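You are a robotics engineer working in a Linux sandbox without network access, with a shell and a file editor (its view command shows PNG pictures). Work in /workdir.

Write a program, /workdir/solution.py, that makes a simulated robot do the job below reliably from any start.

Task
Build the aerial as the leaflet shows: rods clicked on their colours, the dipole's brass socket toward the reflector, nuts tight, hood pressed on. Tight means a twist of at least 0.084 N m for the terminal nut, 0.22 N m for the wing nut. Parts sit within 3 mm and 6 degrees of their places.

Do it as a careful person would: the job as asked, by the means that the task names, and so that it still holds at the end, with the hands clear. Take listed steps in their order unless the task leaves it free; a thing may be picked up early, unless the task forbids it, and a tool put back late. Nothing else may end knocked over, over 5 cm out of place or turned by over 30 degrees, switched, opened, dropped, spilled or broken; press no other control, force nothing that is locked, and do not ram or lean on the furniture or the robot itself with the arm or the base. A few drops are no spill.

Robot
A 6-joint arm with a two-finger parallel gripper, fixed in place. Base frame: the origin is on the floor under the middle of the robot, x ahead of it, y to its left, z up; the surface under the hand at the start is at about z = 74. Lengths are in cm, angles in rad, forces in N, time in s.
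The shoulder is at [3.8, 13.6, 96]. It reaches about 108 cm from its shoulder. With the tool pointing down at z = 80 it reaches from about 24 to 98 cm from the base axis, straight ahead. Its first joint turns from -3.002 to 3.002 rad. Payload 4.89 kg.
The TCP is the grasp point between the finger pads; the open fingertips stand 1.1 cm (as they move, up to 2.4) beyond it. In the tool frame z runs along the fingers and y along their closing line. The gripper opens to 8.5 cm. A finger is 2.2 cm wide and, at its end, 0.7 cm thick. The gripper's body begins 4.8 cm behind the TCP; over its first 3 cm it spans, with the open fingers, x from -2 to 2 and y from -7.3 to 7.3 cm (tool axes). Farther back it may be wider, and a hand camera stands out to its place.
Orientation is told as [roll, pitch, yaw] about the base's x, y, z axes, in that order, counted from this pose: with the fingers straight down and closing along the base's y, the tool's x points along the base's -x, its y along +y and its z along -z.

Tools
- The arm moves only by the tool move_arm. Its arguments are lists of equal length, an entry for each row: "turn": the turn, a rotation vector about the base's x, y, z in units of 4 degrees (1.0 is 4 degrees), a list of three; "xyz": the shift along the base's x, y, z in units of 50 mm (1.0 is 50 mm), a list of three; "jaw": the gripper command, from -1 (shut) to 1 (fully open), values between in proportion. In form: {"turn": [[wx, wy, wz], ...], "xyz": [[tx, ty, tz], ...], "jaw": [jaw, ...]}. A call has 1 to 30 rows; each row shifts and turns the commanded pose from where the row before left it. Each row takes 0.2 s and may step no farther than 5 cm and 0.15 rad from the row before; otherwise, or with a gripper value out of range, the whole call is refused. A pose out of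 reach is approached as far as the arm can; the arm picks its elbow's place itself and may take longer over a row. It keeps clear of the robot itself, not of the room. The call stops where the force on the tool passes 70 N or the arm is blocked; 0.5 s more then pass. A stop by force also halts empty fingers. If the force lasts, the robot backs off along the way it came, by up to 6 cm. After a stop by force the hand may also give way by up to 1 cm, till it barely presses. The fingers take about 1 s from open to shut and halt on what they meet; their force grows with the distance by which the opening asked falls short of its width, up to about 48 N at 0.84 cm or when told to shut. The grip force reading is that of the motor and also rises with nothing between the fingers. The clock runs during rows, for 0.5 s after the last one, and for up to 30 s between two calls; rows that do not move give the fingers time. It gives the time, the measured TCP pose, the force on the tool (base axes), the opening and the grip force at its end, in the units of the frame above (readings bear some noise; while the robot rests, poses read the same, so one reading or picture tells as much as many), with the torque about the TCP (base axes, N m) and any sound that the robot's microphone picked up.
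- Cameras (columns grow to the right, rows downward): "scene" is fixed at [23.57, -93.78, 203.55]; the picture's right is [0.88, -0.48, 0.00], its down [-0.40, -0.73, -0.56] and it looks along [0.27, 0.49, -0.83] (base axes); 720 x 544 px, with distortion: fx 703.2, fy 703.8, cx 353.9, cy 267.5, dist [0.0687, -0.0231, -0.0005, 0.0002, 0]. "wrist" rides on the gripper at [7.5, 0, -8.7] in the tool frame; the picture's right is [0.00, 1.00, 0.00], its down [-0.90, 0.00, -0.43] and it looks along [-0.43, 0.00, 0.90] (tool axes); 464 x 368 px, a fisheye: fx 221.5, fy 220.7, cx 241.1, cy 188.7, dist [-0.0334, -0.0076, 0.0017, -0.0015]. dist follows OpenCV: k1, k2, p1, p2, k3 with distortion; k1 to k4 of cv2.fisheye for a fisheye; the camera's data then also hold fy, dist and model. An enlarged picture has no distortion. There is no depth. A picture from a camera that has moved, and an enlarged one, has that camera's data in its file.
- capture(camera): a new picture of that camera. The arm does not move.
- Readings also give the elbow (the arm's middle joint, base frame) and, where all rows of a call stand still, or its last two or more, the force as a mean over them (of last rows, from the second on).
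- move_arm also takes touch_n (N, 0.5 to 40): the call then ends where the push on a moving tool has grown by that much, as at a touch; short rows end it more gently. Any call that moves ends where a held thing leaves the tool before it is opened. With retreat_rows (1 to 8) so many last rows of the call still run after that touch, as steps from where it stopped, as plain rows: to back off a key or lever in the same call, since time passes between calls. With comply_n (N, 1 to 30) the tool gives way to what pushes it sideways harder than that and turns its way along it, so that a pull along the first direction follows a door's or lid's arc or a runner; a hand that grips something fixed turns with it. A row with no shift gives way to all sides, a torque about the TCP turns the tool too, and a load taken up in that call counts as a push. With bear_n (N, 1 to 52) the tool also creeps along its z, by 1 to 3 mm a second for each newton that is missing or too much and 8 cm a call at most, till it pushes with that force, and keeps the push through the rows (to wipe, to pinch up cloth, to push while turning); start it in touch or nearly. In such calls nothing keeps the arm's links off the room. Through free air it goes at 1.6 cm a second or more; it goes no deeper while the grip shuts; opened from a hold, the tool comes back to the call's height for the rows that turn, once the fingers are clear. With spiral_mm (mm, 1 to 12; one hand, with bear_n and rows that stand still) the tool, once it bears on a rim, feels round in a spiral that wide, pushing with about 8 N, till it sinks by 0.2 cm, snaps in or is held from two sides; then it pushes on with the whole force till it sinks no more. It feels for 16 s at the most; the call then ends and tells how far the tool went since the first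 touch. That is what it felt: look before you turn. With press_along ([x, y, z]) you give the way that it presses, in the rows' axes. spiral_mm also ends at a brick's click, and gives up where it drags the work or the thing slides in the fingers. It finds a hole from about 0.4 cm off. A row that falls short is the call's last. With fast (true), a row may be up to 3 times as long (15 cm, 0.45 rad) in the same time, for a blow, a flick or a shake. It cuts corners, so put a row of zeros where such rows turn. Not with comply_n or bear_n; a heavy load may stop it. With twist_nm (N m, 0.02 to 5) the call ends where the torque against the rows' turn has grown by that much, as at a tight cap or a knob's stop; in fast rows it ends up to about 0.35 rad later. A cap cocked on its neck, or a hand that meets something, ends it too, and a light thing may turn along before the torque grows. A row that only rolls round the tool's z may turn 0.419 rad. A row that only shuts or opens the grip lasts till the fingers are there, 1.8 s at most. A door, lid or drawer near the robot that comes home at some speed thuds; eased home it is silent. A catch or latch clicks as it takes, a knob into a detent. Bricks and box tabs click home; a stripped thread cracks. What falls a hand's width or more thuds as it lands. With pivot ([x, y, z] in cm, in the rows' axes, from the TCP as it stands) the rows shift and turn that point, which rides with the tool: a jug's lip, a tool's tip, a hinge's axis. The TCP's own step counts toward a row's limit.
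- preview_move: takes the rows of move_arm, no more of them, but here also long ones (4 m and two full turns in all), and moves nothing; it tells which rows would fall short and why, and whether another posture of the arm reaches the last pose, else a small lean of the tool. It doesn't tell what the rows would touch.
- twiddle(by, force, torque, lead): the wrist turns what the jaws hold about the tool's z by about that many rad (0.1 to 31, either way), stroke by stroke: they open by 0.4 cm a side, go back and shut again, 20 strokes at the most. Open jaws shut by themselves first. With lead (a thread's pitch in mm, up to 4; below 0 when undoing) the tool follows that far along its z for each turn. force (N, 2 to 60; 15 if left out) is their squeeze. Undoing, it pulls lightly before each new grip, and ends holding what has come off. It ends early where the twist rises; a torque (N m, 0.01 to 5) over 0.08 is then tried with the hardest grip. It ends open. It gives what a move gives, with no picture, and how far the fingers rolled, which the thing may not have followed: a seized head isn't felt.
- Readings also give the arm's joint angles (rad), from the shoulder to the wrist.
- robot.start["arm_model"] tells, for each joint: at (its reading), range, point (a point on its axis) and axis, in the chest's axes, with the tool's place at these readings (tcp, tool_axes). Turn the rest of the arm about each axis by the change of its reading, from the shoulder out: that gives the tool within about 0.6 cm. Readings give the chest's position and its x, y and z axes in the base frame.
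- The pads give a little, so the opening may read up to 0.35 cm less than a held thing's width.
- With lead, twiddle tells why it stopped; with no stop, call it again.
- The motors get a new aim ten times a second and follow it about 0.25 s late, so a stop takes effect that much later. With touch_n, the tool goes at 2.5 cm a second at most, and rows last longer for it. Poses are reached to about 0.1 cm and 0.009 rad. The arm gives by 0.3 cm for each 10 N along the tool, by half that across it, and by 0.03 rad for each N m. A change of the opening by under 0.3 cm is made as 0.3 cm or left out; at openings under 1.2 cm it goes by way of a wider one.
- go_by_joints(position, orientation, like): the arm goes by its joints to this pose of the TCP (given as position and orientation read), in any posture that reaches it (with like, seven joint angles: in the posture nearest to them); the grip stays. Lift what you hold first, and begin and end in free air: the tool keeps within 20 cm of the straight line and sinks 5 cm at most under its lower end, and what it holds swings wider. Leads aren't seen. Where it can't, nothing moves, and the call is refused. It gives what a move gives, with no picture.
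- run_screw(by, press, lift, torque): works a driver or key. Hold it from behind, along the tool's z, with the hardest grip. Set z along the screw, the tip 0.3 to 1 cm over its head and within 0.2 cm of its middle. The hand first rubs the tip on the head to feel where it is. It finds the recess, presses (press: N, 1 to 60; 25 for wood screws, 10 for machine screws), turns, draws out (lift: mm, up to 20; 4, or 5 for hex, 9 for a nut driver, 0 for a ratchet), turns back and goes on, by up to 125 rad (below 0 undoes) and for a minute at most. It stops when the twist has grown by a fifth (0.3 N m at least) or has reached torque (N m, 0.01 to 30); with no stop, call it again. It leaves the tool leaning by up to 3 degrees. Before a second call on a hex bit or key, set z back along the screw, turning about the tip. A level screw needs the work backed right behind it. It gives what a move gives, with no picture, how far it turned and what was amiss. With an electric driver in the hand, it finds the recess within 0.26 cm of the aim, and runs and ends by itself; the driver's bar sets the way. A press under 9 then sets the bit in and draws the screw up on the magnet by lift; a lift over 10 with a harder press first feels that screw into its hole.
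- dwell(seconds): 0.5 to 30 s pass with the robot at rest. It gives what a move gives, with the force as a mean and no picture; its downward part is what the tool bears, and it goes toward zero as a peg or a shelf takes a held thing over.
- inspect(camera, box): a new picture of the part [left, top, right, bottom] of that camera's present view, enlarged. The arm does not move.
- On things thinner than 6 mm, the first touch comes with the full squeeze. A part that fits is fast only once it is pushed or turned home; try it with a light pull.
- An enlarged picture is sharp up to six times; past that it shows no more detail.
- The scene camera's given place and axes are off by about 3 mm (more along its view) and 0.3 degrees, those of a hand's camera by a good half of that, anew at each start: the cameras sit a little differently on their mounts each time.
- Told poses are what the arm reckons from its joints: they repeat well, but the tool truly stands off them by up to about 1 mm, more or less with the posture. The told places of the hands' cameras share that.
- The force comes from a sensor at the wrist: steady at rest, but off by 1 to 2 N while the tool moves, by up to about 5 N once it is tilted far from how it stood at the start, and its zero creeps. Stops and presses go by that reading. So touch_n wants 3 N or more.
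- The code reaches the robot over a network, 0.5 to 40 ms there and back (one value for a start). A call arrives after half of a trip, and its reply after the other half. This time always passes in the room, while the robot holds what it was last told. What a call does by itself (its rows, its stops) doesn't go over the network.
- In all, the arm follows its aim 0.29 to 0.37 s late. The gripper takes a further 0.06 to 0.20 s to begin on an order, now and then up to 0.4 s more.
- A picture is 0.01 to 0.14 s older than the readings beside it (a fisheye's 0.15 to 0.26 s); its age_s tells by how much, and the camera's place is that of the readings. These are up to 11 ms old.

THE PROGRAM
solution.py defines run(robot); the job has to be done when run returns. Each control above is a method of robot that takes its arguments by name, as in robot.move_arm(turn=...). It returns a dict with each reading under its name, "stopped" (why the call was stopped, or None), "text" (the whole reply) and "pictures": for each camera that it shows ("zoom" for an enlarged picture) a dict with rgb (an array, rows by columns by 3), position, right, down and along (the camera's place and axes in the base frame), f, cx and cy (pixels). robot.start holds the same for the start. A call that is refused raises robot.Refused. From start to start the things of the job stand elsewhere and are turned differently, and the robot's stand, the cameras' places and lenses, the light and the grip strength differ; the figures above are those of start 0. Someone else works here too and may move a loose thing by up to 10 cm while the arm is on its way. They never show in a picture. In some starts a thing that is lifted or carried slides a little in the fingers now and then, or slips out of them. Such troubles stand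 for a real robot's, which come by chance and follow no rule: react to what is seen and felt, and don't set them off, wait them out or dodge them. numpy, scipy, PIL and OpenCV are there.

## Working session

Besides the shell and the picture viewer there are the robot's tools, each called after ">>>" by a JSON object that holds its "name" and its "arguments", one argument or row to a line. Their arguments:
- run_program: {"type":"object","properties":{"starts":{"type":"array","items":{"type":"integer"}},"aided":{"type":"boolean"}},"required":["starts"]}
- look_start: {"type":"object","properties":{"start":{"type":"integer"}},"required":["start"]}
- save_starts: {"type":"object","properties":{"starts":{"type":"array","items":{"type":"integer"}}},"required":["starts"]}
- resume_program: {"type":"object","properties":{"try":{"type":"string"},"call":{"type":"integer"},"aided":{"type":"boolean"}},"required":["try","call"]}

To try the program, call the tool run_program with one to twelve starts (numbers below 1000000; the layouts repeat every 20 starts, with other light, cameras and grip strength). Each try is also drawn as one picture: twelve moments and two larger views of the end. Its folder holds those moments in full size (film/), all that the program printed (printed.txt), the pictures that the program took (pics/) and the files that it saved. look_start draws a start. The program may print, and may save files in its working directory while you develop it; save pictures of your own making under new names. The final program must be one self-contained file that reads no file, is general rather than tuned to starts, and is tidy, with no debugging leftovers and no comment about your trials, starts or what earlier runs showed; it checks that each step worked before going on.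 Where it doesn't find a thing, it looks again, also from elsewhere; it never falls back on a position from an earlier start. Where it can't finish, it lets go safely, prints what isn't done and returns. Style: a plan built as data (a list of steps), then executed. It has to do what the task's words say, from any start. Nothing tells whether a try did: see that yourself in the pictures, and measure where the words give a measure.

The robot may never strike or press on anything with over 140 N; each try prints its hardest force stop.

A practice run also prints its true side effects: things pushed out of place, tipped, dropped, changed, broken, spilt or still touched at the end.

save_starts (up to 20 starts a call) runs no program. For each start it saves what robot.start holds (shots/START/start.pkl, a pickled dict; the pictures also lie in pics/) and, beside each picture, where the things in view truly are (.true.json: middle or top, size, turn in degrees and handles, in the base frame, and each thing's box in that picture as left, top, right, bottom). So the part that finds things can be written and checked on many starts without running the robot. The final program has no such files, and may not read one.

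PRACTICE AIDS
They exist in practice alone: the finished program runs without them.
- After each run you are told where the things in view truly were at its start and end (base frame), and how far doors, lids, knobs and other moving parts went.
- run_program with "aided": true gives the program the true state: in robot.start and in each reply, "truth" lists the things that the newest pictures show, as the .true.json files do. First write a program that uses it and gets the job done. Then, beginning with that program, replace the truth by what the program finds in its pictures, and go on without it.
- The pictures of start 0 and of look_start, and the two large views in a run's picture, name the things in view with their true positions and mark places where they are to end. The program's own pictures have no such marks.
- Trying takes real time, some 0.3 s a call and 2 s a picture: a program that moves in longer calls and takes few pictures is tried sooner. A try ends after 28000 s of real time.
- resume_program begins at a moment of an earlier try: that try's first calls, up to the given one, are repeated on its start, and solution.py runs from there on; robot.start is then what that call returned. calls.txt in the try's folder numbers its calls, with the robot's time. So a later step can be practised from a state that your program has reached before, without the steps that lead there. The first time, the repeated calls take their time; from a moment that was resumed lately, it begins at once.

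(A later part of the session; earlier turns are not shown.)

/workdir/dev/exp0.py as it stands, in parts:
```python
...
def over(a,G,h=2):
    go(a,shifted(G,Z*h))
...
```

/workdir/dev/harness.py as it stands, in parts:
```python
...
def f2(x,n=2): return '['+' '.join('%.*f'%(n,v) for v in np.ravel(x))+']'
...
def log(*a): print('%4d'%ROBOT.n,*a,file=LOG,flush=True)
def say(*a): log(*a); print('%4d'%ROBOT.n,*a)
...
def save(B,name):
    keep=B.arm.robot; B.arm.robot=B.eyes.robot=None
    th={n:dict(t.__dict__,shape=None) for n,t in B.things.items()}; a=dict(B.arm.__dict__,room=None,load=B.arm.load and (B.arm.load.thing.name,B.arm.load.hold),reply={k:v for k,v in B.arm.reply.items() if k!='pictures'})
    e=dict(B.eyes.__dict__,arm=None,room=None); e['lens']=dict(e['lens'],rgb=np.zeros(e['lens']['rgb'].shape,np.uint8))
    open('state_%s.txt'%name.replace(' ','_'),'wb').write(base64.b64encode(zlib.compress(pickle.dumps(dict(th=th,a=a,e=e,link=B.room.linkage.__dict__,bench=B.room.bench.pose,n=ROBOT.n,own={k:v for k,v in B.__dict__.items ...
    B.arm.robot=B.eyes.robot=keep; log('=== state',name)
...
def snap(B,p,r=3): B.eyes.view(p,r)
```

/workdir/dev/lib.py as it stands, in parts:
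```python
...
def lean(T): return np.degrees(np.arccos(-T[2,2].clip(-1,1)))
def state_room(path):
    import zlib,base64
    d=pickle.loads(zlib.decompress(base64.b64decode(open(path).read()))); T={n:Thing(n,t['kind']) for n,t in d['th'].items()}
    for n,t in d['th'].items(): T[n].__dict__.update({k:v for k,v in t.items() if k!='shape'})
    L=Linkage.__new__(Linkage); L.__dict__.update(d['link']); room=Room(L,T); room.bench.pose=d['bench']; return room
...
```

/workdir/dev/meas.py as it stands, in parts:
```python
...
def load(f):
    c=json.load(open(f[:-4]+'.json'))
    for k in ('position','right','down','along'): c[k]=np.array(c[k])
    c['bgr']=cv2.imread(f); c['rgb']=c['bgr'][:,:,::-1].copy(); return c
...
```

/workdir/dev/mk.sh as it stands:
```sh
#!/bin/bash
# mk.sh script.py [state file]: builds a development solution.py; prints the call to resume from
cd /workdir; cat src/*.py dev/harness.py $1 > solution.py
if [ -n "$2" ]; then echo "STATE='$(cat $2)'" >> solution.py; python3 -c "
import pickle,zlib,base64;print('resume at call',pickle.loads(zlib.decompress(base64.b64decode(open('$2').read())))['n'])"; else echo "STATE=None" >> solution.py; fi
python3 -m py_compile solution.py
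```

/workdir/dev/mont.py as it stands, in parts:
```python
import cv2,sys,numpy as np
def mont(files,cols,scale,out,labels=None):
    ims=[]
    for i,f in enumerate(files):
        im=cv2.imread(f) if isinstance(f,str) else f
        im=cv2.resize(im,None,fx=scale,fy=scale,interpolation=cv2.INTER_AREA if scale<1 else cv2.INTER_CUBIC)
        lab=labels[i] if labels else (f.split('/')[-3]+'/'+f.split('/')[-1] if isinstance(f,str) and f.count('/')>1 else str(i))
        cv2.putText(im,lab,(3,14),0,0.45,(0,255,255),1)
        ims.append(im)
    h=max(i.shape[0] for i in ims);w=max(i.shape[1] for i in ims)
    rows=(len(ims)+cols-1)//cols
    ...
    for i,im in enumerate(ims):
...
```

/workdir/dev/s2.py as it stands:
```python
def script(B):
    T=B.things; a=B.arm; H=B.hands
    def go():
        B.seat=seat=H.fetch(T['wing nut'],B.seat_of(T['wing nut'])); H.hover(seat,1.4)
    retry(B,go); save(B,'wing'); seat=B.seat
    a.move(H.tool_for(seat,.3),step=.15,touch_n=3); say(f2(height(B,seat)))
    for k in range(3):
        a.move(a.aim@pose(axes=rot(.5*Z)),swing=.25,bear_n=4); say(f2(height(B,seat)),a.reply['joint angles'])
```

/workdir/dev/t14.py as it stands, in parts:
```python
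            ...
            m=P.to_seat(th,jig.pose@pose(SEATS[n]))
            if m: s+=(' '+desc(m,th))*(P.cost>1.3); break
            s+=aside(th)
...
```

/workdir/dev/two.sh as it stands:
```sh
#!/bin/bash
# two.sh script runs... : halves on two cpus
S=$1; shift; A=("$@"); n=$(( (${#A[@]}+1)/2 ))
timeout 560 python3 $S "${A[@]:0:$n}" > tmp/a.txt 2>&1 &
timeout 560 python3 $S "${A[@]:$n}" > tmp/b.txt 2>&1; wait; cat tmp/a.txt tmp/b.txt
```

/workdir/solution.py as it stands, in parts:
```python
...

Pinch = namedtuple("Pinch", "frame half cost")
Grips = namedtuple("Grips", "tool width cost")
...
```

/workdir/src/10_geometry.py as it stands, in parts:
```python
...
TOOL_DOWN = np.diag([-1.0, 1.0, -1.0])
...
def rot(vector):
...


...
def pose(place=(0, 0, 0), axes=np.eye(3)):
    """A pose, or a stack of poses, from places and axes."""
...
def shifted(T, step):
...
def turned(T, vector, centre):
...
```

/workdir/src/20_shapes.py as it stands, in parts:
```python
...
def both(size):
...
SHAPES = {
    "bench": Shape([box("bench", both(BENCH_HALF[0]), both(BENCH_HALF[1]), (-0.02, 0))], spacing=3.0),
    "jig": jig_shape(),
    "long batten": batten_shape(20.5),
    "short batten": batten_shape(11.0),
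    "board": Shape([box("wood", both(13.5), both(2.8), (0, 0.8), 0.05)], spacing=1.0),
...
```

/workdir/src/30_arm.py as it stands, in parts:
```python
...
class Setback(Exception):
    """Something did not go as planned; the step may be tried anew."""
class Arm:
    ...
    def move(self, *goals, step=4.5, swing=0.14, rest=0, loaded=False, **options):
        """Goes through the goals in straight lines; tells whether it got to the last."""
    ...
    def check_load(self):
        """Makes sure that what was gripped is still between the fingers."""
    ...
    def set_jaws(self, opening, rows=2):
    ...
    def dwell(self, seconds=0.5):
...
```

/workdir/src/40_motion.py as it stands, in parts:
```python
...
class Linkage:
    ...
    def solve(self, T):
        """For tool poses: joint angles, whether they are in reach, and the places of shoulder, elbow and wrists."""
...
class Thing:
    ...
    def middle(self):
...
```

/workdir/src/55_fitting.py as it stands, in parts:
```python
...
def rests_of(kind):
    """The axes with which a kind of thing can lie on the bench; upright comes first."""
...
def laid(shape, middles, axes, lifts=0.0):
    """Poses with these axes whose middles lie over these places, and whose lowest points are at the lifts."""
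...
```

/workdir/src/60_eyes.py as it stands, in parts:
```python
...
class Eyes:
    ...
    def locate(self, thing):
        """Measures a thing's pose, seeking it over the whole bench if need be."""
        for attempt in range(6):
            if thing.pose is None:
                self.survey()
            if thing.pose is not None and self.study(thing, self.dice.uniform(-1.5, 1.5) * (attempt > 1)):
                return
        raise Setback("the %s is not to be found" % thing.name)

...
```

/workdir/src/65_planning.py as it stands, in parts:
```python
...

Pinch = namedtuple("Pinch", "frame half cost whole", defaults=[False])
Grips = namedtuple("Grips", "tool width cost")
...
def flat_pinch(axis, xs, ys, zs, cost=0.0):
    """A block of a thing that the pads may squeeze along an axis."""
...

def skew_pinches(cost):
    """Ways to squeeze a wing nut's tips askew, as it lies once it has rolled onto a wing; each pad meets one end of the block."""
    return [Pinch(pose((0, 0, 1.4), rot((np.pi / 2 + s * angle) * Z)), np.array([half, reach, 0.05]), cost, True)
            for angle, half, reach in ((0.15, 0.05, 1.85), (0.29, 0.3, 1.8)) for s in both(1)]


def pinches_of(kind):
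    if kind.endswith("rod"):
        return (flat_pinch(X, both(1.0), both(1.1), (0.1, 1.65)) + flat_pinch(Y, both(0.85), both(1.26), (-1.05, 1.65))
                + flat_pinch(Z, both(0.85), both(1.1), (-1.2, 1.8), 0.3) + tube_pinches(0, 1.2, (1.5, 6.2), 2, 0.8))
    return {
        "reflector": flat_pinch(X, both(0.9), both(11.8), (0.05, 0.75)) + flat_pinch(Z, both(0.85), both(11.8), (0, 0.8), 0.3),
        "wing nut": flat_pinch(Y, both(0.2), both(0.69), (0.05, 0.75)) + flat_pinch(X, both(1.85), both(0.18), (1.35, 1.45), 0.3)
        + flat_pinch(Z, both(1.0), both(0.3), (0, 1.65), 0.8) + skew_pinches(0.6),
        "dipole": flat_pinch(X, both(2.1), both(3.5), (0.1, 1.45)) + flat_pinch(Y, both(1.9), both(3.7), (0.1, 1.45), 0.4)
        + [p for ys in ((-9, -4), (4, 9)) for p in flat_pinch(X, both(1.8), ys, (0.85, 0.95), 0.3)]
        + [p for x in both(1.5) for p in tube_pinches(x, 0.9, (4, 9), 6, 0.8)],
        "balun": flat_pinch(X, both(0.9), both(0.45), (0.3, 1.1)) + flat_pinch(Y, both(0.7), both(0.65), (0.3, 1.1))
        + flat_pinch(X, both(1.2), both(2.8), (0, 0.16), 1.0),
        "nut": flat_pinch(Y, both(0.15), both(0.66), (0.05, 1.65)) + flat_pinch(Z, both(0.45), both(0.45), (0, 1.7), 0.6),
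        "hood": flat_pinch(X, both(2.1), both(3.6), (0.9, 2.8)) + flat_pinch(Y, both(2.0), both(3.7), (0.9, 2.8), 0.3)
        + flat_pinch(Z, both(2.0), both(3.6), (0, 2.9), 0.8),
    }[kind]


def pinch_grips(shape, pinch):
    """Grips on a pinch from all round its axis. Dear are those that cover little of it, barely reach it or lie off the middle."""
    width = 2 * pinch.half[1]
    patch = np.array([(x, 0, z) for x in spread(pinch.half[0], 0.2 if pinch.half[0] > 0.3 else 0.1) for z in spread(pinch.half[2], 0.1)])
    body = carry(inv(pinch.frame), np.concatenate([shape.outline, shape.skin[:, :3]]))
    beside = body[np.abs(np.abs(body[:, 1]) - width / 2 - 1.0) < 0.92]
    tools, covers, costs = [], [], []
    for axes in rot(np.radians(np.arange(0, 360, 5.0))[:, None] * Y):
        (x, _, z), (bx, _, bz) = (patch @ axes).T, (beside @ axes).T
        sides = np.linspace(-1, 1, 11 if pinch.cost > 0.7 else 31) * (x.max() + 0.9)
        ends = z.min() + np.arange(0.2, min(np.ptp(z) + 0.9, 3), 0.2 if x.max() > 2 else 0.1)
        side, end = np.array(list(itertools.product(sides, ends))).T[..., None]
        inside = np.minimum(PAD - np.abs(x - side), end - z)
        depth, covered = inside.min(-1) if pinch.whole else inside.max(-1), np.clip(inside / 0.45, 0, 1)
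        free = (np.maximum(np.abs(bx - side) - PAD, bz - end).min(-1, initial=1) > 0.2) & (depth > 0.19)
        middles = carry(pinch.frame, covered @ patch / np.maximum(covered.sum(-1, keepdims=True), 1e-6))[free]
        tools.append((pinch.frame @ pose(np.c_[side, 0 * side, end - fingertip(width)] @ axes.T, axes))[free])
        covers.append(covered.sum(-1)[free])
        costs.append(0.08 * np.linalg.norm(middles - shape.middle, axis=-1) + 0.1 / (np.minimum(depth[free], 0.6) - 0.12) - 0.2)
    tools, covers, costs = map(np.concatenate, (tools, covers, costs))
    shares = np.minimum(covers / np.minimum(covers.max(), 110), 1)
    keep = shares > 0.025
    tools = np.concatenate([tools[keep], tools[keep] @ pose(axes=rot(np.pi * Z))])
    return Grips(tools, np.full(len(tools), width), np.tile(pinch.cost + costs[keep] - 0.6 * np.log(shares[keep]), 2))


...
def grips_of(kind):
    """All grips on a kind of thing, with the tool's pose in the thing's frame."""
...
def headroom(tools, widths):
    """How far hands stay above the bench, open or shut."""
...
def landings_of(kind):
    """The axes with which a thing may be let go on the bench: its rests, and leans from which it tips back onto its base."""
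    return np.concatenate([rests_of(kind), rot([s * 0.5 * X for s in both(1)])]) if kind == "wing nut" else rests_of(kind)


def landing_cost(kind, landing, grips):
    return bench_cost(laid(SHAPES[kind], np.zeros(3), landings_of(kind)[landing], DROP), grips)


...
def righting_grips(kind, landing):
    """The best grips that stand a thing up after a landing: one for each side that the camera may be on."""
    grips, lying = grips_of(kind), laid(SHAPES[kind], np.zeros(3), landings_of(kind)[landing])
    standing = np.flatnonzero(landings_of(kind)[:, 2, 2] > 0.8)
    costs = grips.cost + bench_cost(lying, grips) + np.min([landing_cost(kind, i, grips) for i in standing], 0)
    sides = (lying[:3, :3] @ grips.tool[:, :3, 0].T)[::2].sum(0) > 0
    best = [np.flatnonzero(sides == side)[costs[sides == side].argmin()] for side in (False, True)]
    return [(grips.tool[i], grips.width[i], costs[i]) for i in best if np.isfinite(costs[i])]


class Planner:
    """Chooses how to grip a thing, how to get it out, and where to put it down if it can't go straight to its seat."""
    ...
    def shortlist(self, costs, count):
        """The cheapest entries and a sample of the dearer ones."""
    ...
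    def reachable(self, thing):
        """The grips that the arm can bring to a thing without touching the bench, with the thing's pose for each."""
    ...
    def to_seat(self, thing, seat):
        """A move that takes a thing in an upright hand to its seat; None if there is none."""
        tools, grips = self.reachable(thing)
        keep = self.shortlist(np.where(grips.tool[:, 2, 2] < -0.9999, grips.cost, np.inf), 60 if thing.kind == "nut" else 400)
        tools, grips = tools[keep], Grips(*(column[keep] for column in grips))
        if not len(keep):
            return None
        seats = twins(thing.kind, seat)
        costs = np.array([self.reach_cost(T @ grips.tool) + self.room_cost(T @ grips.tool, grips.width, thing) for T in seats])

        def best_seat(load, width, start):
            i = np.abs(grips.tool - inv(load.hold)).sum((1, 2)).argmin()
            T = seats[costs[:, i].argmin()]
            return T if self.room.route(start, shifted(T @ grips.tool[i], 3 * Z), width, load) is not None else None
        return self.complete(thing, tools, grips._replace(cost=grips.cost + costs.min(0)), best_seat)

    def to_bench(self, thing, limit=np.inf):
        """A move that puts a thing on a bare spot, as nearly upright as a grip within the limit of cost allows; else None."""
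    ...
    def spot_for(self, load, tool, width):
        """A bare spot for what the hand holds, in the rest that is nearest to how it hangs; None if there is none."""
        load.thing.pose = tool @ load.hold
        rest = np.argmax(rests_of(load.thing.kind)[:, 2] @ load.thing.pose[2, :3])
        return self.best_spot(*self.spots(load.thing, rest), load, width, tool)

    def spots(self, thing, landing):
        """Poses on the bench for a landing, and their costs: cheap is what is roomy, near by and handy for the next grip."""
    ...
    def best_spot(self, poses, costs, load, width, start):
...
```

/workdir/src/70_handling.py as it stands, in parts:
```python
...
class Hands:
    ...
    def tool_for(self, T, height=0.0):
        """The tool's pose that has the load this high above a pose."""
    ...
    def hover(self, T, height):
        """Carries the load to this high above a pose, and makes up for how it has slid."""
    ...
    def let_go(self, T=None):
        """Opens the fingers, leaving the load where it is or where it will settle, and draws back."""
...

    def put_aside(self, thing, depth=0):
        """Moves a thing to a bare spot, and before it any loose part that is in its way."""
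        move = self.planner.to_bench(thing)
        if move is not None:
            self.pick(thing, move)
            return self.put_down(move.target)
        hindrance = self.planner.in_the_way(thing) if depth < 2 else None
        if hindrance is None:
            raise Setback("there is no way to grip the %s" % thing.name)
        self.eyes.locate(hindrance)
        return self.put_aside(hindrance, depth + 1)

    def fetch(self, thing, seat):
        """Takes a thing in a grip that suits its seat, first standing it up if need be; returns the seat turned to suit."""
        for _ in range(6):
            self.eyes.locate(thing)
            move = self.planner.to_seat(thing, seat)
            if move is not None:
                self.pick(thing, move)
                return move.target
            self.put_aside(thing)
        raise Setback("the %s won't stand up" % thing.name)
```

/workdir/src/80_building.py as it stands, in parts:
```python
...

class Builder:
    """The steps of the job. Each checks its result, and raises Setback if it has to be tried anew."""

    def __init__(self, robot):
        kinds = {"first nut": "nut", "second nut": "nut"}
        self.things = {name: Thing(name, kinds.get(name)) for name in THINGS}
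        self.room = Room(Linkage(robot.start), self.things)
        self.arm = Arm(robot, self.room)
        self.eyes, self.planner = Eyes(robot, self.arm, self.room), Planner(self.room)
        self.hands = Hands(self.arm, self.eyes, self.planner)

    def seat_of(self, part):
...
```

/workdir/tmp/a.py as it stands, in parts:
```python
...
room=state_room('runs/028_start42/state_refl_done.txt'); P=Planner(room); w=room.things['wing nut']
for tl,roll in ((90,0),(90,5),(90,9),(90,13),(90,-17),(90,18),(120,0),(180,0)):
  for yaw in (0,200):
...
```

```bash
cd /workdir && cat > tmp/b.py <<'EOF'
exec(open('/workdir/dev/lib.py').read())
room=state_room('runs/028_start42/state_refl_done.txt'); P=Planner(room); w=room.things['wing nut']
w.pose=laid(w.shape,np.array([44,-33,0]),rot(np.radians(200)*Z)@rot(np.radians(90)*X)@rot(np.radians(17)*Z)); print(w.middle())
tools,g=P.reachable(w)
for l in range(8):
    c=g.cost+landing_cost('wing nut',l,g); i=c.argmin(); print(l,landings_of('wing nut')[l][2].round(2),c[i].round(2),g.cost[i].round(2),g.width[i],lean(tools[i]).round(),headroom(tools[i:i+1],g.width[i:i+1]).round(2))
m=(g.width>3.5)&(-tools[:,2,2]>.96); print(np.sort(g.cost[m])[:5])
EOF
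timeout 300 python3 tmp/b.py; sed -i 's/\*(P.cost>1.3)/*int(P.cost>1.3)/' dev/t14.py; dev/two.sh dev/t14.py runs/023_start{41,42,44,47}
```

```text
[ 44.         -33.          74.70343252]
0 [0. 0. 1.] 1.89 1.64 3.6 50.0 [0.01]
1 [0. 1. 0.] 1.33 1.21 1.6500000000000001 7.0 [0.17]
2 [ 0.    0.87 -0.5 ] inf 4.36 1.6500000000000001 17.0 [0.01]
3 [ 0. -1.  0.] inf 4.36 1.6500000000000001 17.0 [0.01]
4 [ 0.   -0.87 -0.5 ] inf 4.36 1.6500000000000001 17.0 [0.01]
5 [-0.  0. -1.] inf 4.36 1.6500000000000001 17.0 [0.01]
6 [ 0.   -0.48  0.88] inf 4.36 1.6500000000000001 17.0 [0.01]
7 [0.   0.48 0.88] 1.66 1.52 3.6 40.0 [-0.]
[1.07811893 1.07812176 1.0781246  1.07812745 1.07813031]
41 14 clear red rod[87>0 c1.4 w2.5 l42/45 o3]; clear yellow rod[89>0 c1.8 w2.5 l59/29 o3]; clear blue rod[88>0 c2.3 w2.5 l68/19 o3]; reflec c1.5 w1.8 l1/0 o3; wing n[90>28 c1.1 w3.7 l10/51 o3]; dipole; balun; first [91>0 c1.9 w1.3 l51/40 o3]; second[89>0 c1.9 w1.3 l49/40 o3]; hood; red ro; orange[88>0 c1.5 w2.5 l43/45 o3]; yellow; green [90>0 c1.5 w2.5 l45/45 o3]; blue r
42 9 clear dipole[0>0 c0.3 w4.2 l0/0 o3]; clear second nut[89>0 c1.7 w1.3 l39/50 o3]; clear red rod[87>0 c1.4 w2.5 l42/45 o3]; clear yellow rod[87>0 c2.1 w2.5 l47/40 o3]; clear green rod[88>0 c1.5 w2.5 l43/45 o3]; reflec; wing n[90>28 c1.1 w3.7 l20/41 o3]; dipole; balun; first [90>0 c1.8 w1.3 l45/45 o3]; second; hood; red ro; orange[88>0 c1.5 w2.5 l43/45 o3]; yellow; green ; blue r[87>0 c1.5 w2.5 l42/45 o3]
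44 17 clear balun[0>0 c0.3 w1.3 l0/0 o3]; clear first nut[89>0 c2.1 w1.3 l24/65 o3]; clear hood[4>0 c0.3 w4.2 l2/4 o3]; clear red rod[87>89 c0.4 w2.5 l2/0 o3]; clear green rod[87>0 c1.4 w2.5 l42/45 o3]; reflec; wing n[90>28 c1.2 w3.7 l10/51 o3]; dipole; balun; first ; second[90>0 c1.8 w1.3 l40/50 o3]; hood; red ro[89>0 c1.4 w2.5 l45/45 o3]; orange[87>0 c2.0 w2.5 l32/54 o3]; yellow[88>89 c0.4 w2.5 l3/4 o3][89>0 c1.4 w2.5 l45/45 o3]; green ; blue r[87>89 c0.4 w2.5 l2/4 o3][89>0 c1.4 w2.5 l45/45 o3]
47 9 clear red rod[89>0 c1.4 w2.5 l44/45 o2]; clear yellow rod[87>0 c1.4 w2.5 l42/45 o3]; clear blue rod[88>0 c1.4 w2.5 l43/45 o3]; reflec; wing n[89>28 c1.2 w3.7 l19/41 o3]; dipole; balun; first [87>0 c1.7 w1.3 l47/40 o3]; second[89>0 c1.7 w1.3 l49/40 o3]; hood; red ro; orange[87>0 c2.0 w2.5 l32/54 o3]; yellow; green [86>0 c1.5 w2.5 l41/45 o3]; blue r
```

```bash
cd /workdir && python3 - <<'EOF'
p='src/70_handling.py'; s=open(p).read()
s=s.replace("def put_aside(self, thing, depth=0):","def put_aside(self, thing, limit=2.1, depth=0):")
s=s.replace("move = self.planner.to_bench(thing)\n","move = self.planner.to_bench(thing, limit)\n")
s=s.replace("return self.put_aside(hindrance, depth + 1)","return self.put_aside(hindrance, limit, depth + 1)")
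s=s.replace("        for _ in range(6):\n            self.eyes.locate(thing)","        for attempt in range(6):\n            self.eyes.locate(thing)")
s=s.replace("            self.put_aside(thing)\n        raise","            self.put_aside(thing, 2.1 + 0.5 * attempt)\n        raise")
open(p,'w').write(s)
EOF
dev/mk.sh dev/s2.py runs/028_start42/state_refl_done.txt
cat > dev/l.sh <<'EOF'
#!/bin/bash
# l.sh [lines] [run]: tail of a run's log, without the routine put-down lines
R=${2:-$(ls -d /workdir/runs/* | tail -1)}; grep -v "{'touch_n': 3} 8 \|  gripped " $R/log.txt | tail -${1:-30} | cut -c1-${W:-230}
EOF
chmod +x dev/l.sh
```

```text
resume at call 208
```

>>> {"name": "resume_program", "arguments": {
  "try": "028_start42",
  "call": 208,
  "aided": true
}}

```text
start 42: the program ran to its end; ended at 397 s after 118 calls; force stops 0; side effects: wj wing nut is still touched; picture: runs/030_start42/film.png
truly, at the start (base frame, cm): reflector bar middle [43.0, -41.6, 75.0], turned -178.0 degrees; balun board middle [86.3, -29.4, 74.6], turned -152.0 degrees; wing nut middle [47.5, -22.8, 74.7], turned 133.0 degrees; folded dipole middle [62.4, -31.6, 76.1], turned 40.0 degrees; terminal nut middle [49.4, -29.5, 74.6], turned -51.0 degrees; terminal nut middle [51.7, -10.0, 74.6], turned 105.0 degrees; weather hood middle [61.4, -55.3, 75.4], turned 109.0 degrees; director rod middle [46.5, 13.1, 75.0], turned -90.0 degrees; director rod middle [44.7, 24.5, 75.0], turned -93.0 degrees; director rod middle [62.1, 18.4, 75.0], turned 147.0 degrees; director rod middle [54.1, 3.3, 75.0], turned -151.0 degrees; director rod middle [61.8, 45.4, 75.0], turned -125.0 degrees; short batten middle [56.2, -35.1, 75.2], turned -93.0 degrees;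 narrow board middle [58.3, -46.8, 74.4], turned -90.0 degrees
truly, at the end (base frame, cm): reflector bar middle [61.3, 12.8, 79.8], turned -90.0 degrees; balun board middle [86.3, -29.4, 74.6], turned -152.0 degrees; wing nut middle [61.3, 12.8, 82.2], turned 4.0 degrees; terminal nut middle [49.4, -29.5, 74.6], turned -51.0 degrees; terminal nut middle [47.9, -14.0, 74.8], turned 135.0 degrees; director rod middle [45.2, 43.0, 75.5], turned 165.0 degrees; director rod middle [44.7, 24.5, 75.0], turned -93.0 degrees; director rod middle [68.5, 28.1, 75.5], turned 165.0 degrees; director rod middle [44.9, 1.0, 75.5], turned 15.0 degrees; director rod middle [61.8, 45.4, 75.0], turned -125.0 degrees; long batten middle [55.9, 28.6, 75.2], turned -86.0 degrees; leaflet middle [84.4, 4.0, 87.3], turned -84.0 degrees
 220 SETBACK the wing nut has moved op [None, 4.71, 4.71, None]
 267 SETBACK the fingers did not close on the wing nut as they should op [4.64, 2.72, 4.64, 4.64]
 283 SETBACK the fingers did not close on the wing nut as they should op [4.71, 2.75, 4.77, 4.77]
 323 [-0.01 0.01 0.68]
 324 [-0.03 0.04 0.66] [-0.014, 0.401, 0.0, 1.906, 2.302, 1.571, 0.489]
 325 [-0.04 0.08 0.63] [-0.014, 0.4, 0.0, 1.909, 2.3, 1.574, 0.984]
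 326 [-0.05 0.11 0.62] [-0.01, 0.398, 0.0, 1.911, 2.297, 1.585, 1.489]
```

```bash
cd /workdir && dev/l.sh 24
```

```text
 238 study wing nut True [52.1 -25.1 74.6] tilt 119 lift 0.02 ERR [0.01 0.00 -0.01] tilt 120/120
 238 pick wing nut w3.70 lean 0/30 hold [1.20 -0.00 1.72] out [0.0 0.0 3.0] to [44.3 -22.4 74.7] tilt 89
 246   in_hand wing nut near [-0.03 -0.03 -0.00][0.0 -0.0 0.0] 0.54 far [-0.11 -0.03 0.13][0.0 -0.3 -0.0] 0.63 ERR [-0.10 0.15 0.03] tilt 90/90
 260 study wing nut True [45.1 -23.0 74.7] tilt 90 lift -0.00 ERR [-0.03 -0.01 -0.01] tilt 91/90
 260 pick wing nut w3.60 lean 50/40 hold [-0.29 0.00 2.29] out [0.0 0.0 3.0] to [44.9 -23.0 74.0] tilt 0
 267 SETBACK the fingers did not close on the wing nut as they should op [4.64, 2.72, 4.64, 4.64]
 276 study wing nut True [45.0 -22.7 74.7] tilt 89 lift 0.00 ERR [-0.08 0.04 0.00] tilt 90/90
 276 pick wing nut w3.70 lean 30/31 hold [-0.29 -0.00 2.27] out [0.0 0.0 3.0] to [44.8 -22.6 74.3] tilt 28
 281     move_arm {} 3 p [45.97 -22.96 76.77] F [2.9 0.0 -0.7] M [-0.04 0.47 0.11] op 2.75 stopped in row 3: the held thing left the tool 
 283 SETBACK the fingers did not close on the wing nut as they should op [4.71, 2.75, 4.77, 4.77]
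 292 study wing nut True [44.7 -21.7 74.7] tilt 90 lift 0.01 ERR [0.02 -0.00 0.01] tilt 90/90
 292 pick wing nut w3.60 lean 50/39 hold [-0.22 -0.00 2.29] out [0.0 0.0 3.0] to [44.9 -23.0 74.0] tilt 0
 300   in_hand wing nut near [-0.03 -0.02 -0.00][-0.0 -0.0 0.0] 0.62 far [-0.06 -0.02 0.05][-0.0 0.0 0.0] 0.60 ERR [-0.03 0.08 -0.07] tilt 0/1
 313 study wing nut True [44.9 -23.1 74.9] tilt 0 lift 0.04 ERR [0.00 -0.03 -0.02] tilt 0/0
 313 pick wing nut w3.70 lean 0/0 hold [0.41 -0.00 2.25] out [0.0 0.0 3.0] to [61.2 12.8 80.8] tilt 0
 321   in_hand wing nut near [0.10 -0.08 0.00][0.0 -0.0 -0.0] 0.58 far [0.05 -0.08 0.10][0.0 0.3 -0.0] 0.58 ERR [-0.07 0.02 0.04] tilt 0/0
 322 === state wing
 323 [-0.01 0.01 0.68]
 324     move_arm {'bear_n': 4} 2 p [61.71 12.65 84.59] F [-3.6 -6.3 5.6] M [0.10 -0.08 0.06] op 3.72  
 324 [-0.03 0.04 0.66] [-0.014, 0.401, 0.0, 1.906, 2.302, 1.571, 0.489]
 325     move_arm {'bear_n': 4} 2 p [61.56 12.48 84.56] F [-7.8 -10.5 3.3] M [-0.05 -0.10 0.10] op 3.72  
 325 [-0.04 0.08 0.63] [-0.014, 0.4, 0.0, 1.909, 2.3, 1.574, 0.984]
 326     move_arm {'bear_n': 4} 2 p [61.33 12.42 84.56] F [-14.8 -14.0 5.8] M [-0.20 0.15 0.12] op 3.72  
 326 [-0.05 0.11 0.62] [-0.01, 0.398, 0.0, 1.911, 2.297, 1.585, 1.489]
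```

```bash
cd /workdir && python3 - <<'EOF'
p='src/65_planning.py'; s=open(p).read()
old=s[s.index("def skew_pinches"):s.index("def pinches_of")]
s=s.replace(old,"")
s=s.replace("+ flat_pinch(Z, both(1.0), both(0.3), (0, 1.65), 0.8) + skew_pinches(0.6),","+ flat_pinch(Z, both(1.0), both(0.15), (0, 1.68), 0.5),")
s=s.replace('Pinch = namedtuple("Pinch", "frame half cost whole", defaults=[False])','Pinch = namedtuple("Pinch", "frame half cost")')
s=s.replace("depth, covered = inside.min(-1) if pinch.whole else inside.max(-1), np","depth, covered = inside.max(-1), np")
old=s[s.index('    """The axes with which a thing may be let go'):s.index("def landing_cost")]
new='''    """The axes with which a thing may be let go on the bench; a wing nut, which would roll on its hub, is left to tip over."""
    return rot(np.array([0, 0.5, -0.5, 1.9, -1.9, 2.09, -2.09, np.pi])[:, None] * X) if kind == "wing nut" else rests_of(kind)


'''
s=s.replace(old,new)
s=s.replace('''    grips, lying = grips_of(kind), laid(SHAPES[kind], np.zeros(3), landings_of(kind)[landing])
''','''    grips, rest = grips_of(kind), max(rests_of(kind), key=lambda axes: axes[2] @ landings_of(kind)[landing][2])
    lying = laid(SHAPES[kind], np.zeros(3), rest)
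''')
s=s.replace("rest = np.argmax(rests_of(load.thing.kind)[:, 2] @ load.thing.pose[2, :3])\n        return self.best_spot(*self.spots(load.thing, rest), load, width, tool)",
"landing = np.argmax(landings_of(load.thing.kind)[:, 2] @ load.thing.pose[2, :3])\n        return self.best_spot(*self.spots(load.thing, landing), load, width, tool)")
s=s.replace("in the rest that is nearest to how it hangs","with the landing that is nearest to how it hangs")
s=s.replace('''        keep = self.shortlist(np.where(grips.tool[:, 2, 2] < -0.9999, grips.cost, np.inf), 60 if thing.kind == "nut" else 400)''','''        grips = grips._replace(cost=grips.cost + np.hypot(*grips.tool[:, :2, 3].T) * (4 if thing.kind.endswith("nut") else 0.15))
        keep = self.shortlist(np.where(grips.tool[:, 2, 2] < -0.9999, grips.cost, np.inf), 60 if thing.kind == "nut" else 400)''')
open(p,'w').write(s)
EOF
sed -i 's/(90,0),(90,5),(90,9),(90,13),(90,-17),(90,18)/(90,0),(90,5),(90,9),(90,-17)/' tmp/a.py; timeout 300 python3 tmp/a.py
cat >> src/80_building.py <<'EOF'

    def height(self, seat):
        """How high the load stands above a seat."""
        return (self.arm.tool @ self.arm.load.hold - seat)[2, 3]

    def bring(self, part):
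        """Fetches a part and lets it down on its seat till it is caught there; returns the seat turned to suit."""
        arm, (entry, caught) = self.arm, HEIGHTS[part.kind.split()[-1] if part.kind.endswith("rod") else part.kind]
        seat = self.hands.fetch(part, self.seat_of(part))
        self.hands.hover(seat, entry + 0.4)
        arm.move(self.hands.tool_for(seat, -0.05), step=0.2, touch_n=4)
        arm.check_load()
        if self.height(seat) > caught:
            arm.move(arm.aim, rest=9, bear_n=8, spiral_mm=4)
            arm.check_load()
        if self.height(seat) > caught:
            raise Setback("the %s does not go onto its seat" % part.name)
        return seat

    def roll(self):
        """The reading of the arm's last joint."""
        return self.room.linkage.solve(self.arm.aim)[0][5]

    def spin_wing_nut(self, seat):
        """Drives the wing nut down with the fingers as a fork round its hub; tells whether it came tight."""
        arm = self.arm
        for _ in range(24):
            stroke = STROKE_END - self.roll()
            while stroke > 0.05 and not arm.move(arm.aim @ pose(axes=rot(stroke / 2 * Z)), arm.aim @ pose(axes=rot(stroke * Z)), swing=0.41, twist_nm=0.25, loaded=True):
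                arm.dwell()
                if arm.torque[2] > WING_NUT_TWIST:
                    return True
                stroke = STROKE_END - self.roll()
            arm.set_jaws(4.7)
            arm.move(*(arm.aim @ pose(axes=rot(-share * (np.pi + 0.5) * Z)) for share in (0.5, 1)), swing=0.41)
            arm.set_jaws(1.7)
        return False
EOF
python3 - <<'EOF'
p='/workdir/src/80_building.py'; s=open(p).read()
s=s.replace('''

class Builder:''','''
# How high above its seat each part first meets the aerial, and below what height it is caught there.
HEIGHTS = {"reflector": (1.8, 0.3), "wing nut": (1.0, 0.85), "dipole": (1.2, 0.9), "balun": (1.05, 0.3), "nut": (0.9, 0.8),
           "hood": (2.3, 0.6), "rod": (1.2, 0.9)}
STROKE_END = 2.2
WING_NUT_TWIST = 0.36


class Builder:''',1)
open(p,'w').write(s)
EOF
cat > dev/s2.py <<'EOF'
def script(B):
    T=B.things; a=B.arm; H=B.hands; seat=B.seat; w=T['wing nut']
    a.move(H.tool_for(seat,.3),step=.15,touch_n=3); say(f2(height(B,seat)))
    a.move(turned(a.aim,-2*Z,seat[:3,3]),bear_n=4); say(f2(height(B,seat)))
    z=a.aim; a.move(shifted(a.aim,.4*Z),step=.1,touch_n=6); say('pull',f2(height(B,seat)))
    P=a.tool@a.load.hold; a.load=None; w.built=True; a.set_jaws(4.7)
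    F=pose(seat[:3,3]+2.8*Z,P[:3,:3]@TOOL_DOWN); F=min((F@pose(axes=rot(k*np.pi*Z)) for k in (0,1)),key=lambda F:abs(B.room.linkage.solve(F)[0][5]-.4))
    a.move(shifted(a.aim,2*Z),pose(F[:3,3]+3*Z,a.aim[:3,:3]),pose(F[:3,3]+3*Z,F[:3,:3]),F); a.set_jaws(1.7); snap(B,seat[:3,3])
    say(B.spin_wing_nut(seat),a.torque)
    w.pose=pose(seat[:3,3],a.tool[:3,:3]@TOOL_DOWN@rot(.49*Z)); a.set_jaws(4.7); a.move(shifted(a.aim,4*Z)); snap(B,seat[:3,3]); save(B,'wing done')
    d=T['dipole']; B.seat=seat=H.fetch(d,B.seat_of(d)); H.hover(seat,1.6); save(B,'dipole')
    a.move(H.tool_for(seat,-.05),step=.2,touch_n=4); say(f2(height(B,seat)))
    for k in range(8): a.move(shifted(a.aim,-.2*Z),loaded=True,rest=1); say(f2(height(B,seat)),a.force)
    a.move(H.tool_for(seat,0)); H.let_go(seat); snap(B,seat[:3,3],6)
EOF
dev/mk.sh dev/s2.py runs/030_start42/state_wing.txt
```

```text
90 0 0  [c1.0 >29 w3.7 l9/51 h[0.08 0.11]]
90 0 200  [c1.0 >29 w3.7 l9/51 h[0.08 0.11]]
90 5 0  [c1.3 >29 w3.7 l11/51 h[ 0.01 -0.02]]
90 5 200  [c1.3 >29 w3.7 l11/51 h[ 0.01 -0.02]]
90 9 0  [c1.9 >29 w3.7 l26/36 h[0.02 0.26]]
90 9 200  [c1.8 >29 w3.7 l8/61 h[0.03 1.03]]
90 -17 0  [c2.8 >109 w1.7 l11/19 h[ 0.26 -0.16]] [c1.5 >29 w3.7 l48/31 h[0.   0.33]]
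90 -17 200  [c2.8 >109 w1.7 l11/19 h[ 0.26 -0.16]] [c1.5 >29 w3.7 l48/31 h[0.   0.33]]
120 0 0  [c2.2 >29 w3.7 l49/41 h[0.01 0.11]]
120 0 200  [c2.2 >29 w3.7 l49/41 h[0.01 0.11]]
180 0 0  [c0.3 >180 w1.4 l0/0 h[0.57 0.57]] [c2.9 >120 w3.7 l0/60 h[ 0.07 -0.05]] [c2.4 >29 w3.7 l49/41 h[0.01 0.11]]
180 0 200  [c0.3 >180 w1.4 l0/0 h[0.57 0.57]] [c2.9 >120 w3.7 l0/60 h[ 0.07 -0.05]] [c2.4 >29 w3.7 l49/41 h[0.01 0.11]]
resume at call 322
```

>>> {"name": "resume_program", "arguments": {
  "try": "030_start42",
  "call": 322,
  "aided": true
}}

```text
start 42: the program ran to its end; ended at 563 s after 101 calls; force stops 0; side effects: none; picture: runs/031_start42/film.png
truly, at the start (base frame, cm): reflector bar middle [43.0, -41.6, 75.0], turned -178.0 degrees; balun board middle [86.3, -29.4, 74.6], turned -152.0 degrees; wing nut middle [47.5, -22.8, 74.7], turned 133.0 degrees; folded dipole middle [62.4, -31.6, 76.1], turned 40.0 degrees; terminal nut middle [49.4, -29.5, 74.6], turned -51.0 degrees; terminal nut middle [51.7, -10.0, 74.6], turned 105.0 degrees; weather hood middle [61.4, -55.3, 75.4], turned 109.0 degrees; director rod middle [46.5, 13.1, 75.0], turned -90.0 degrees; director rod middle [44.7, 24.5, 75.0], turned -93.0 degrees; director rod middle [62.1, 18.4, 75.0], turned 147.0 degrees; director rod middle [54.1, 3.3, 75.0], turned -151.0 degrees; director rod middle [61.8, 45.4, 75.0], turned -125.0 degrees; short batten middle [56.2, -35.1, 75.2], turned -93.0 degrees; narrow board middle [58.3, -46.8, 74.4], turned -90.0 degrees
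truly, at the end (base frame, cm): reflector bar middle [61.3, 12.8, 79.8], turned -90.0 degrees; balun board middle [86.3, -29.4, 74.6], turned -152.0 degrees; wing nut middle [61.3, 12.8, 81.7], turned 29.0 degrees; folded dipole middle [61.3, 5.5, 81.0], turned -90.0 degrees; terminal nut middle [49.4, -29.5, 74.6], turned -51.0 degrees; terminal nut middle [47.9, -14.0, 74.8], turned 135.0 degrees; director rod middle [45.2, 43.0, 75.5], turned 165.0 degrees; director rod middle [44.7, 24.5, 75.0], turned -93.0 degrees; director rod middle [68.5, 28.1, 75.5], turned 165.0 degrees; director rod middle [44.9, 1.0, 75.5], turned 15.0 degrees; director rod middle [61.8, 45.4, 75.0], turned -125.0 degrees; leaflet middle [84.4, 4.0, 87.3], turned -84.0 degrees; long batten middle [55.9, 28.6, 75.2], turned -86.0 degrees; short batten middle [56.2, -35.1, 75.2], turned -93.0 degrees
 323 [0.01 0.01 0.65]
 324 [-0.03 0.16 0.63]
 325 pull [-0.03 0.15 0.63]
 389 True [0.09 0.2  0.39]
 411 [0.01 -0.01 0.15]
 412 [0.02 -0.02 0.14] [-1.7 -0.5  5.5]
 413 [0.02 -0.02 0.14] [-2.5  0.2 10.2]
 414 [0.02 -0.02 0.13] [-3.4  0.6 14.2]
 415 [0.02 -0.02 0.12] [-3.8  0.5 17.2]
 416 [0.02 -0.03 0.04] [-8.3  0.8 25.1]
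 417 [0.02 -0.02 0.03] [-9.   1.7 29.7]
 418 [0.02 -0.02 0.03] [-7.4  1.2 30.4]
 419 [0.02 -0.02 0.02] [-6.   0.8 31.4]
```

```bash
cd /workdir && dev/l.sh 60 | grep -v "^.... \["
```

```text
 324     move_arm {'bear_n': 4} 15 p [61.04 12.42 84.56] F [1.8 5.7 4.4] M [0.06 -0.07 0.06] op 3.72  
 325     move_arm {'touch_n': 6} 4 p [61.04 12.41 84.56] F [2.5 4.2 0.2] M [0.01 0.07 0.01] op 3.72 stopped in row 4: touch 
 325 pull [-0.03 0.15 0.63]
 330     move_arm {'twist_nm': 0.25} 6 p [61.22 12.58 83.59] F [1.8 0.6 0.7] M [0.02 -0.01 0.03] op 1.63  
 334     move_arm {'twist_nm': 0.25} 10 p [61.21 12.59 83.61] F [1.5 0.8 0.5] M [-0.05 -0.03 0.00] op 1.67  
 338     move_arm {'twist_nm': 0.25} 10 p [61.22 12.59 83.59] F [2.0 0.9 0.5] M [-0.02 0.00 0.01] op 1.67  
 342     move_arm {'twist_nm': 0.25} 10 p [61.23 12.59 83.60] F [1.1 0.8 0.2] M [0.00 0.00 0.02] op 1.73  
 346     move_arm {'twist_nm': 0.25} 10 p [61.23 12.60 83.61] F [2.2 0.7 0.4] M [-0.02 0.04 0.02] op 1.73  
 350     move_arm {'twist_nm': 0.25} 10 p [61.23 12.61 83.61] F [0.5 -1.2 0.4] M [-0.01 -0.02 0.05] op 1.77  
 354     move_arm {'twist_nm': 0.25} 10 p [61.24 12.61 83.61] F [0.0 -0.2 0.1] M [-0.04 -0.03 0.03] op 1.67  
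 358     move_arm {'twist_nm': 0.25} 10 p [61.22 12.59 83.61] F [0.0 -0.4 0.2] M [0.00 0.03 -0.02] op 1.67  
 362     move_arm {'twist_nm': 0.25} 10 p [61.23 12.59 83.59] F [0.7 0.1 0.2] M [-0.03 -0.05 0.03] op 1.67  
 366     move_arm {'twist_nm': 0.25} 10 p [61.23 12.63 83.62] F [1.7 0.1 0.1] M [0.11 -0.01 0.04] op 1.73  
 370     move_arm {'twist_nm': 0.25} 10 p [61.24 12.60 83.60] F [1.5 1.0 0.7] M [-0.04 0.03 0.03] op 1.73  
 374     move_arm {'twist_nm': 0.25} 10 p [61.25 12.59 83.60] F [-0.3 -2.8 0.5] M [0.00 0.01 0.19] op 1.73 stopped in row 10: the torque grew by the amount asked 
 376     move_arm {'twist_nm': 0.25} 2 p [61.24 12.60 83.60] F [0.0 -1.1 0.4] M [0.09 0.00 0.38] op 1.73  
 380     move_arm {'twist_nm': 0.25} 10 p [61.20 12.65 83.59] F [-0.2 0.3 0.0] M [0.02 0.03 0.01] op 1.52 stopped in row 4: the torque grew by the amount asked 
 382     move_arm {'twist_nm': 0.25} 8 p [61.15 12.66 83.56] F [0.3 0.1 0.2] M [-0.04 0.04 -0.01] op 1.6 stopped in row 3: the torque grew by the amount asked 
 384     move_arm {'twist_nm': 0.25} 8 p [61.09 12.69 83.56] F [-0.8 0.0 0.4] M [0.03 0.07 -0.01] op 1.6 stopped in row 3: the torque grew by the amount asked 
 386     move_arm {'twist_nm': 0.25} 6 p [61.06 12.71 83.56] F [0.1 0.3 0.8] M [0.02 0.03 0.02] op 1.6 stopped in row 2: the torque grew by the amount asked 
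 388     move_arm {'twist_nm': 0.25} 6 p [60.75 12.69 83.52] F [-7.9 -2.1 1.8] M [0.08 0.12 0.17] op 1.88 stopped in row 3: the torque grew by the amount asked 
 389 True [0.09 0.2  0.39]
 392 === state wing done
 401 study dipole True [74.5 -35.1 76.1] tilt 0 lift -0.02 ERR [-0.01 0.05 0.01] tilt 0/0
 401 pick dipole w4.20 lean 0/0 hold [2.58 0.50 1.29] out [0.0 0.0 3.0] to [61.2 5.0 80.0] tilt 0
 409   in_hand dipole near [-0.07 -0.10 -0.00][-0.0 -0.1 0.0] 0.55 far [-0.07 -0.10 -0.00][-0.0 -0.4 0.0] 0.56 ERR [-0.01 -0.01 -0.06] tilt 0/0
 410 === state dipole
 411     move_arm {'touch_n': 4} 9 p [63.81 5.10 82.32] F [-0.1 -0.3 0.3] M [0.02 0.05 -0.02] op 4.2 stopped in row 9: touch 
```

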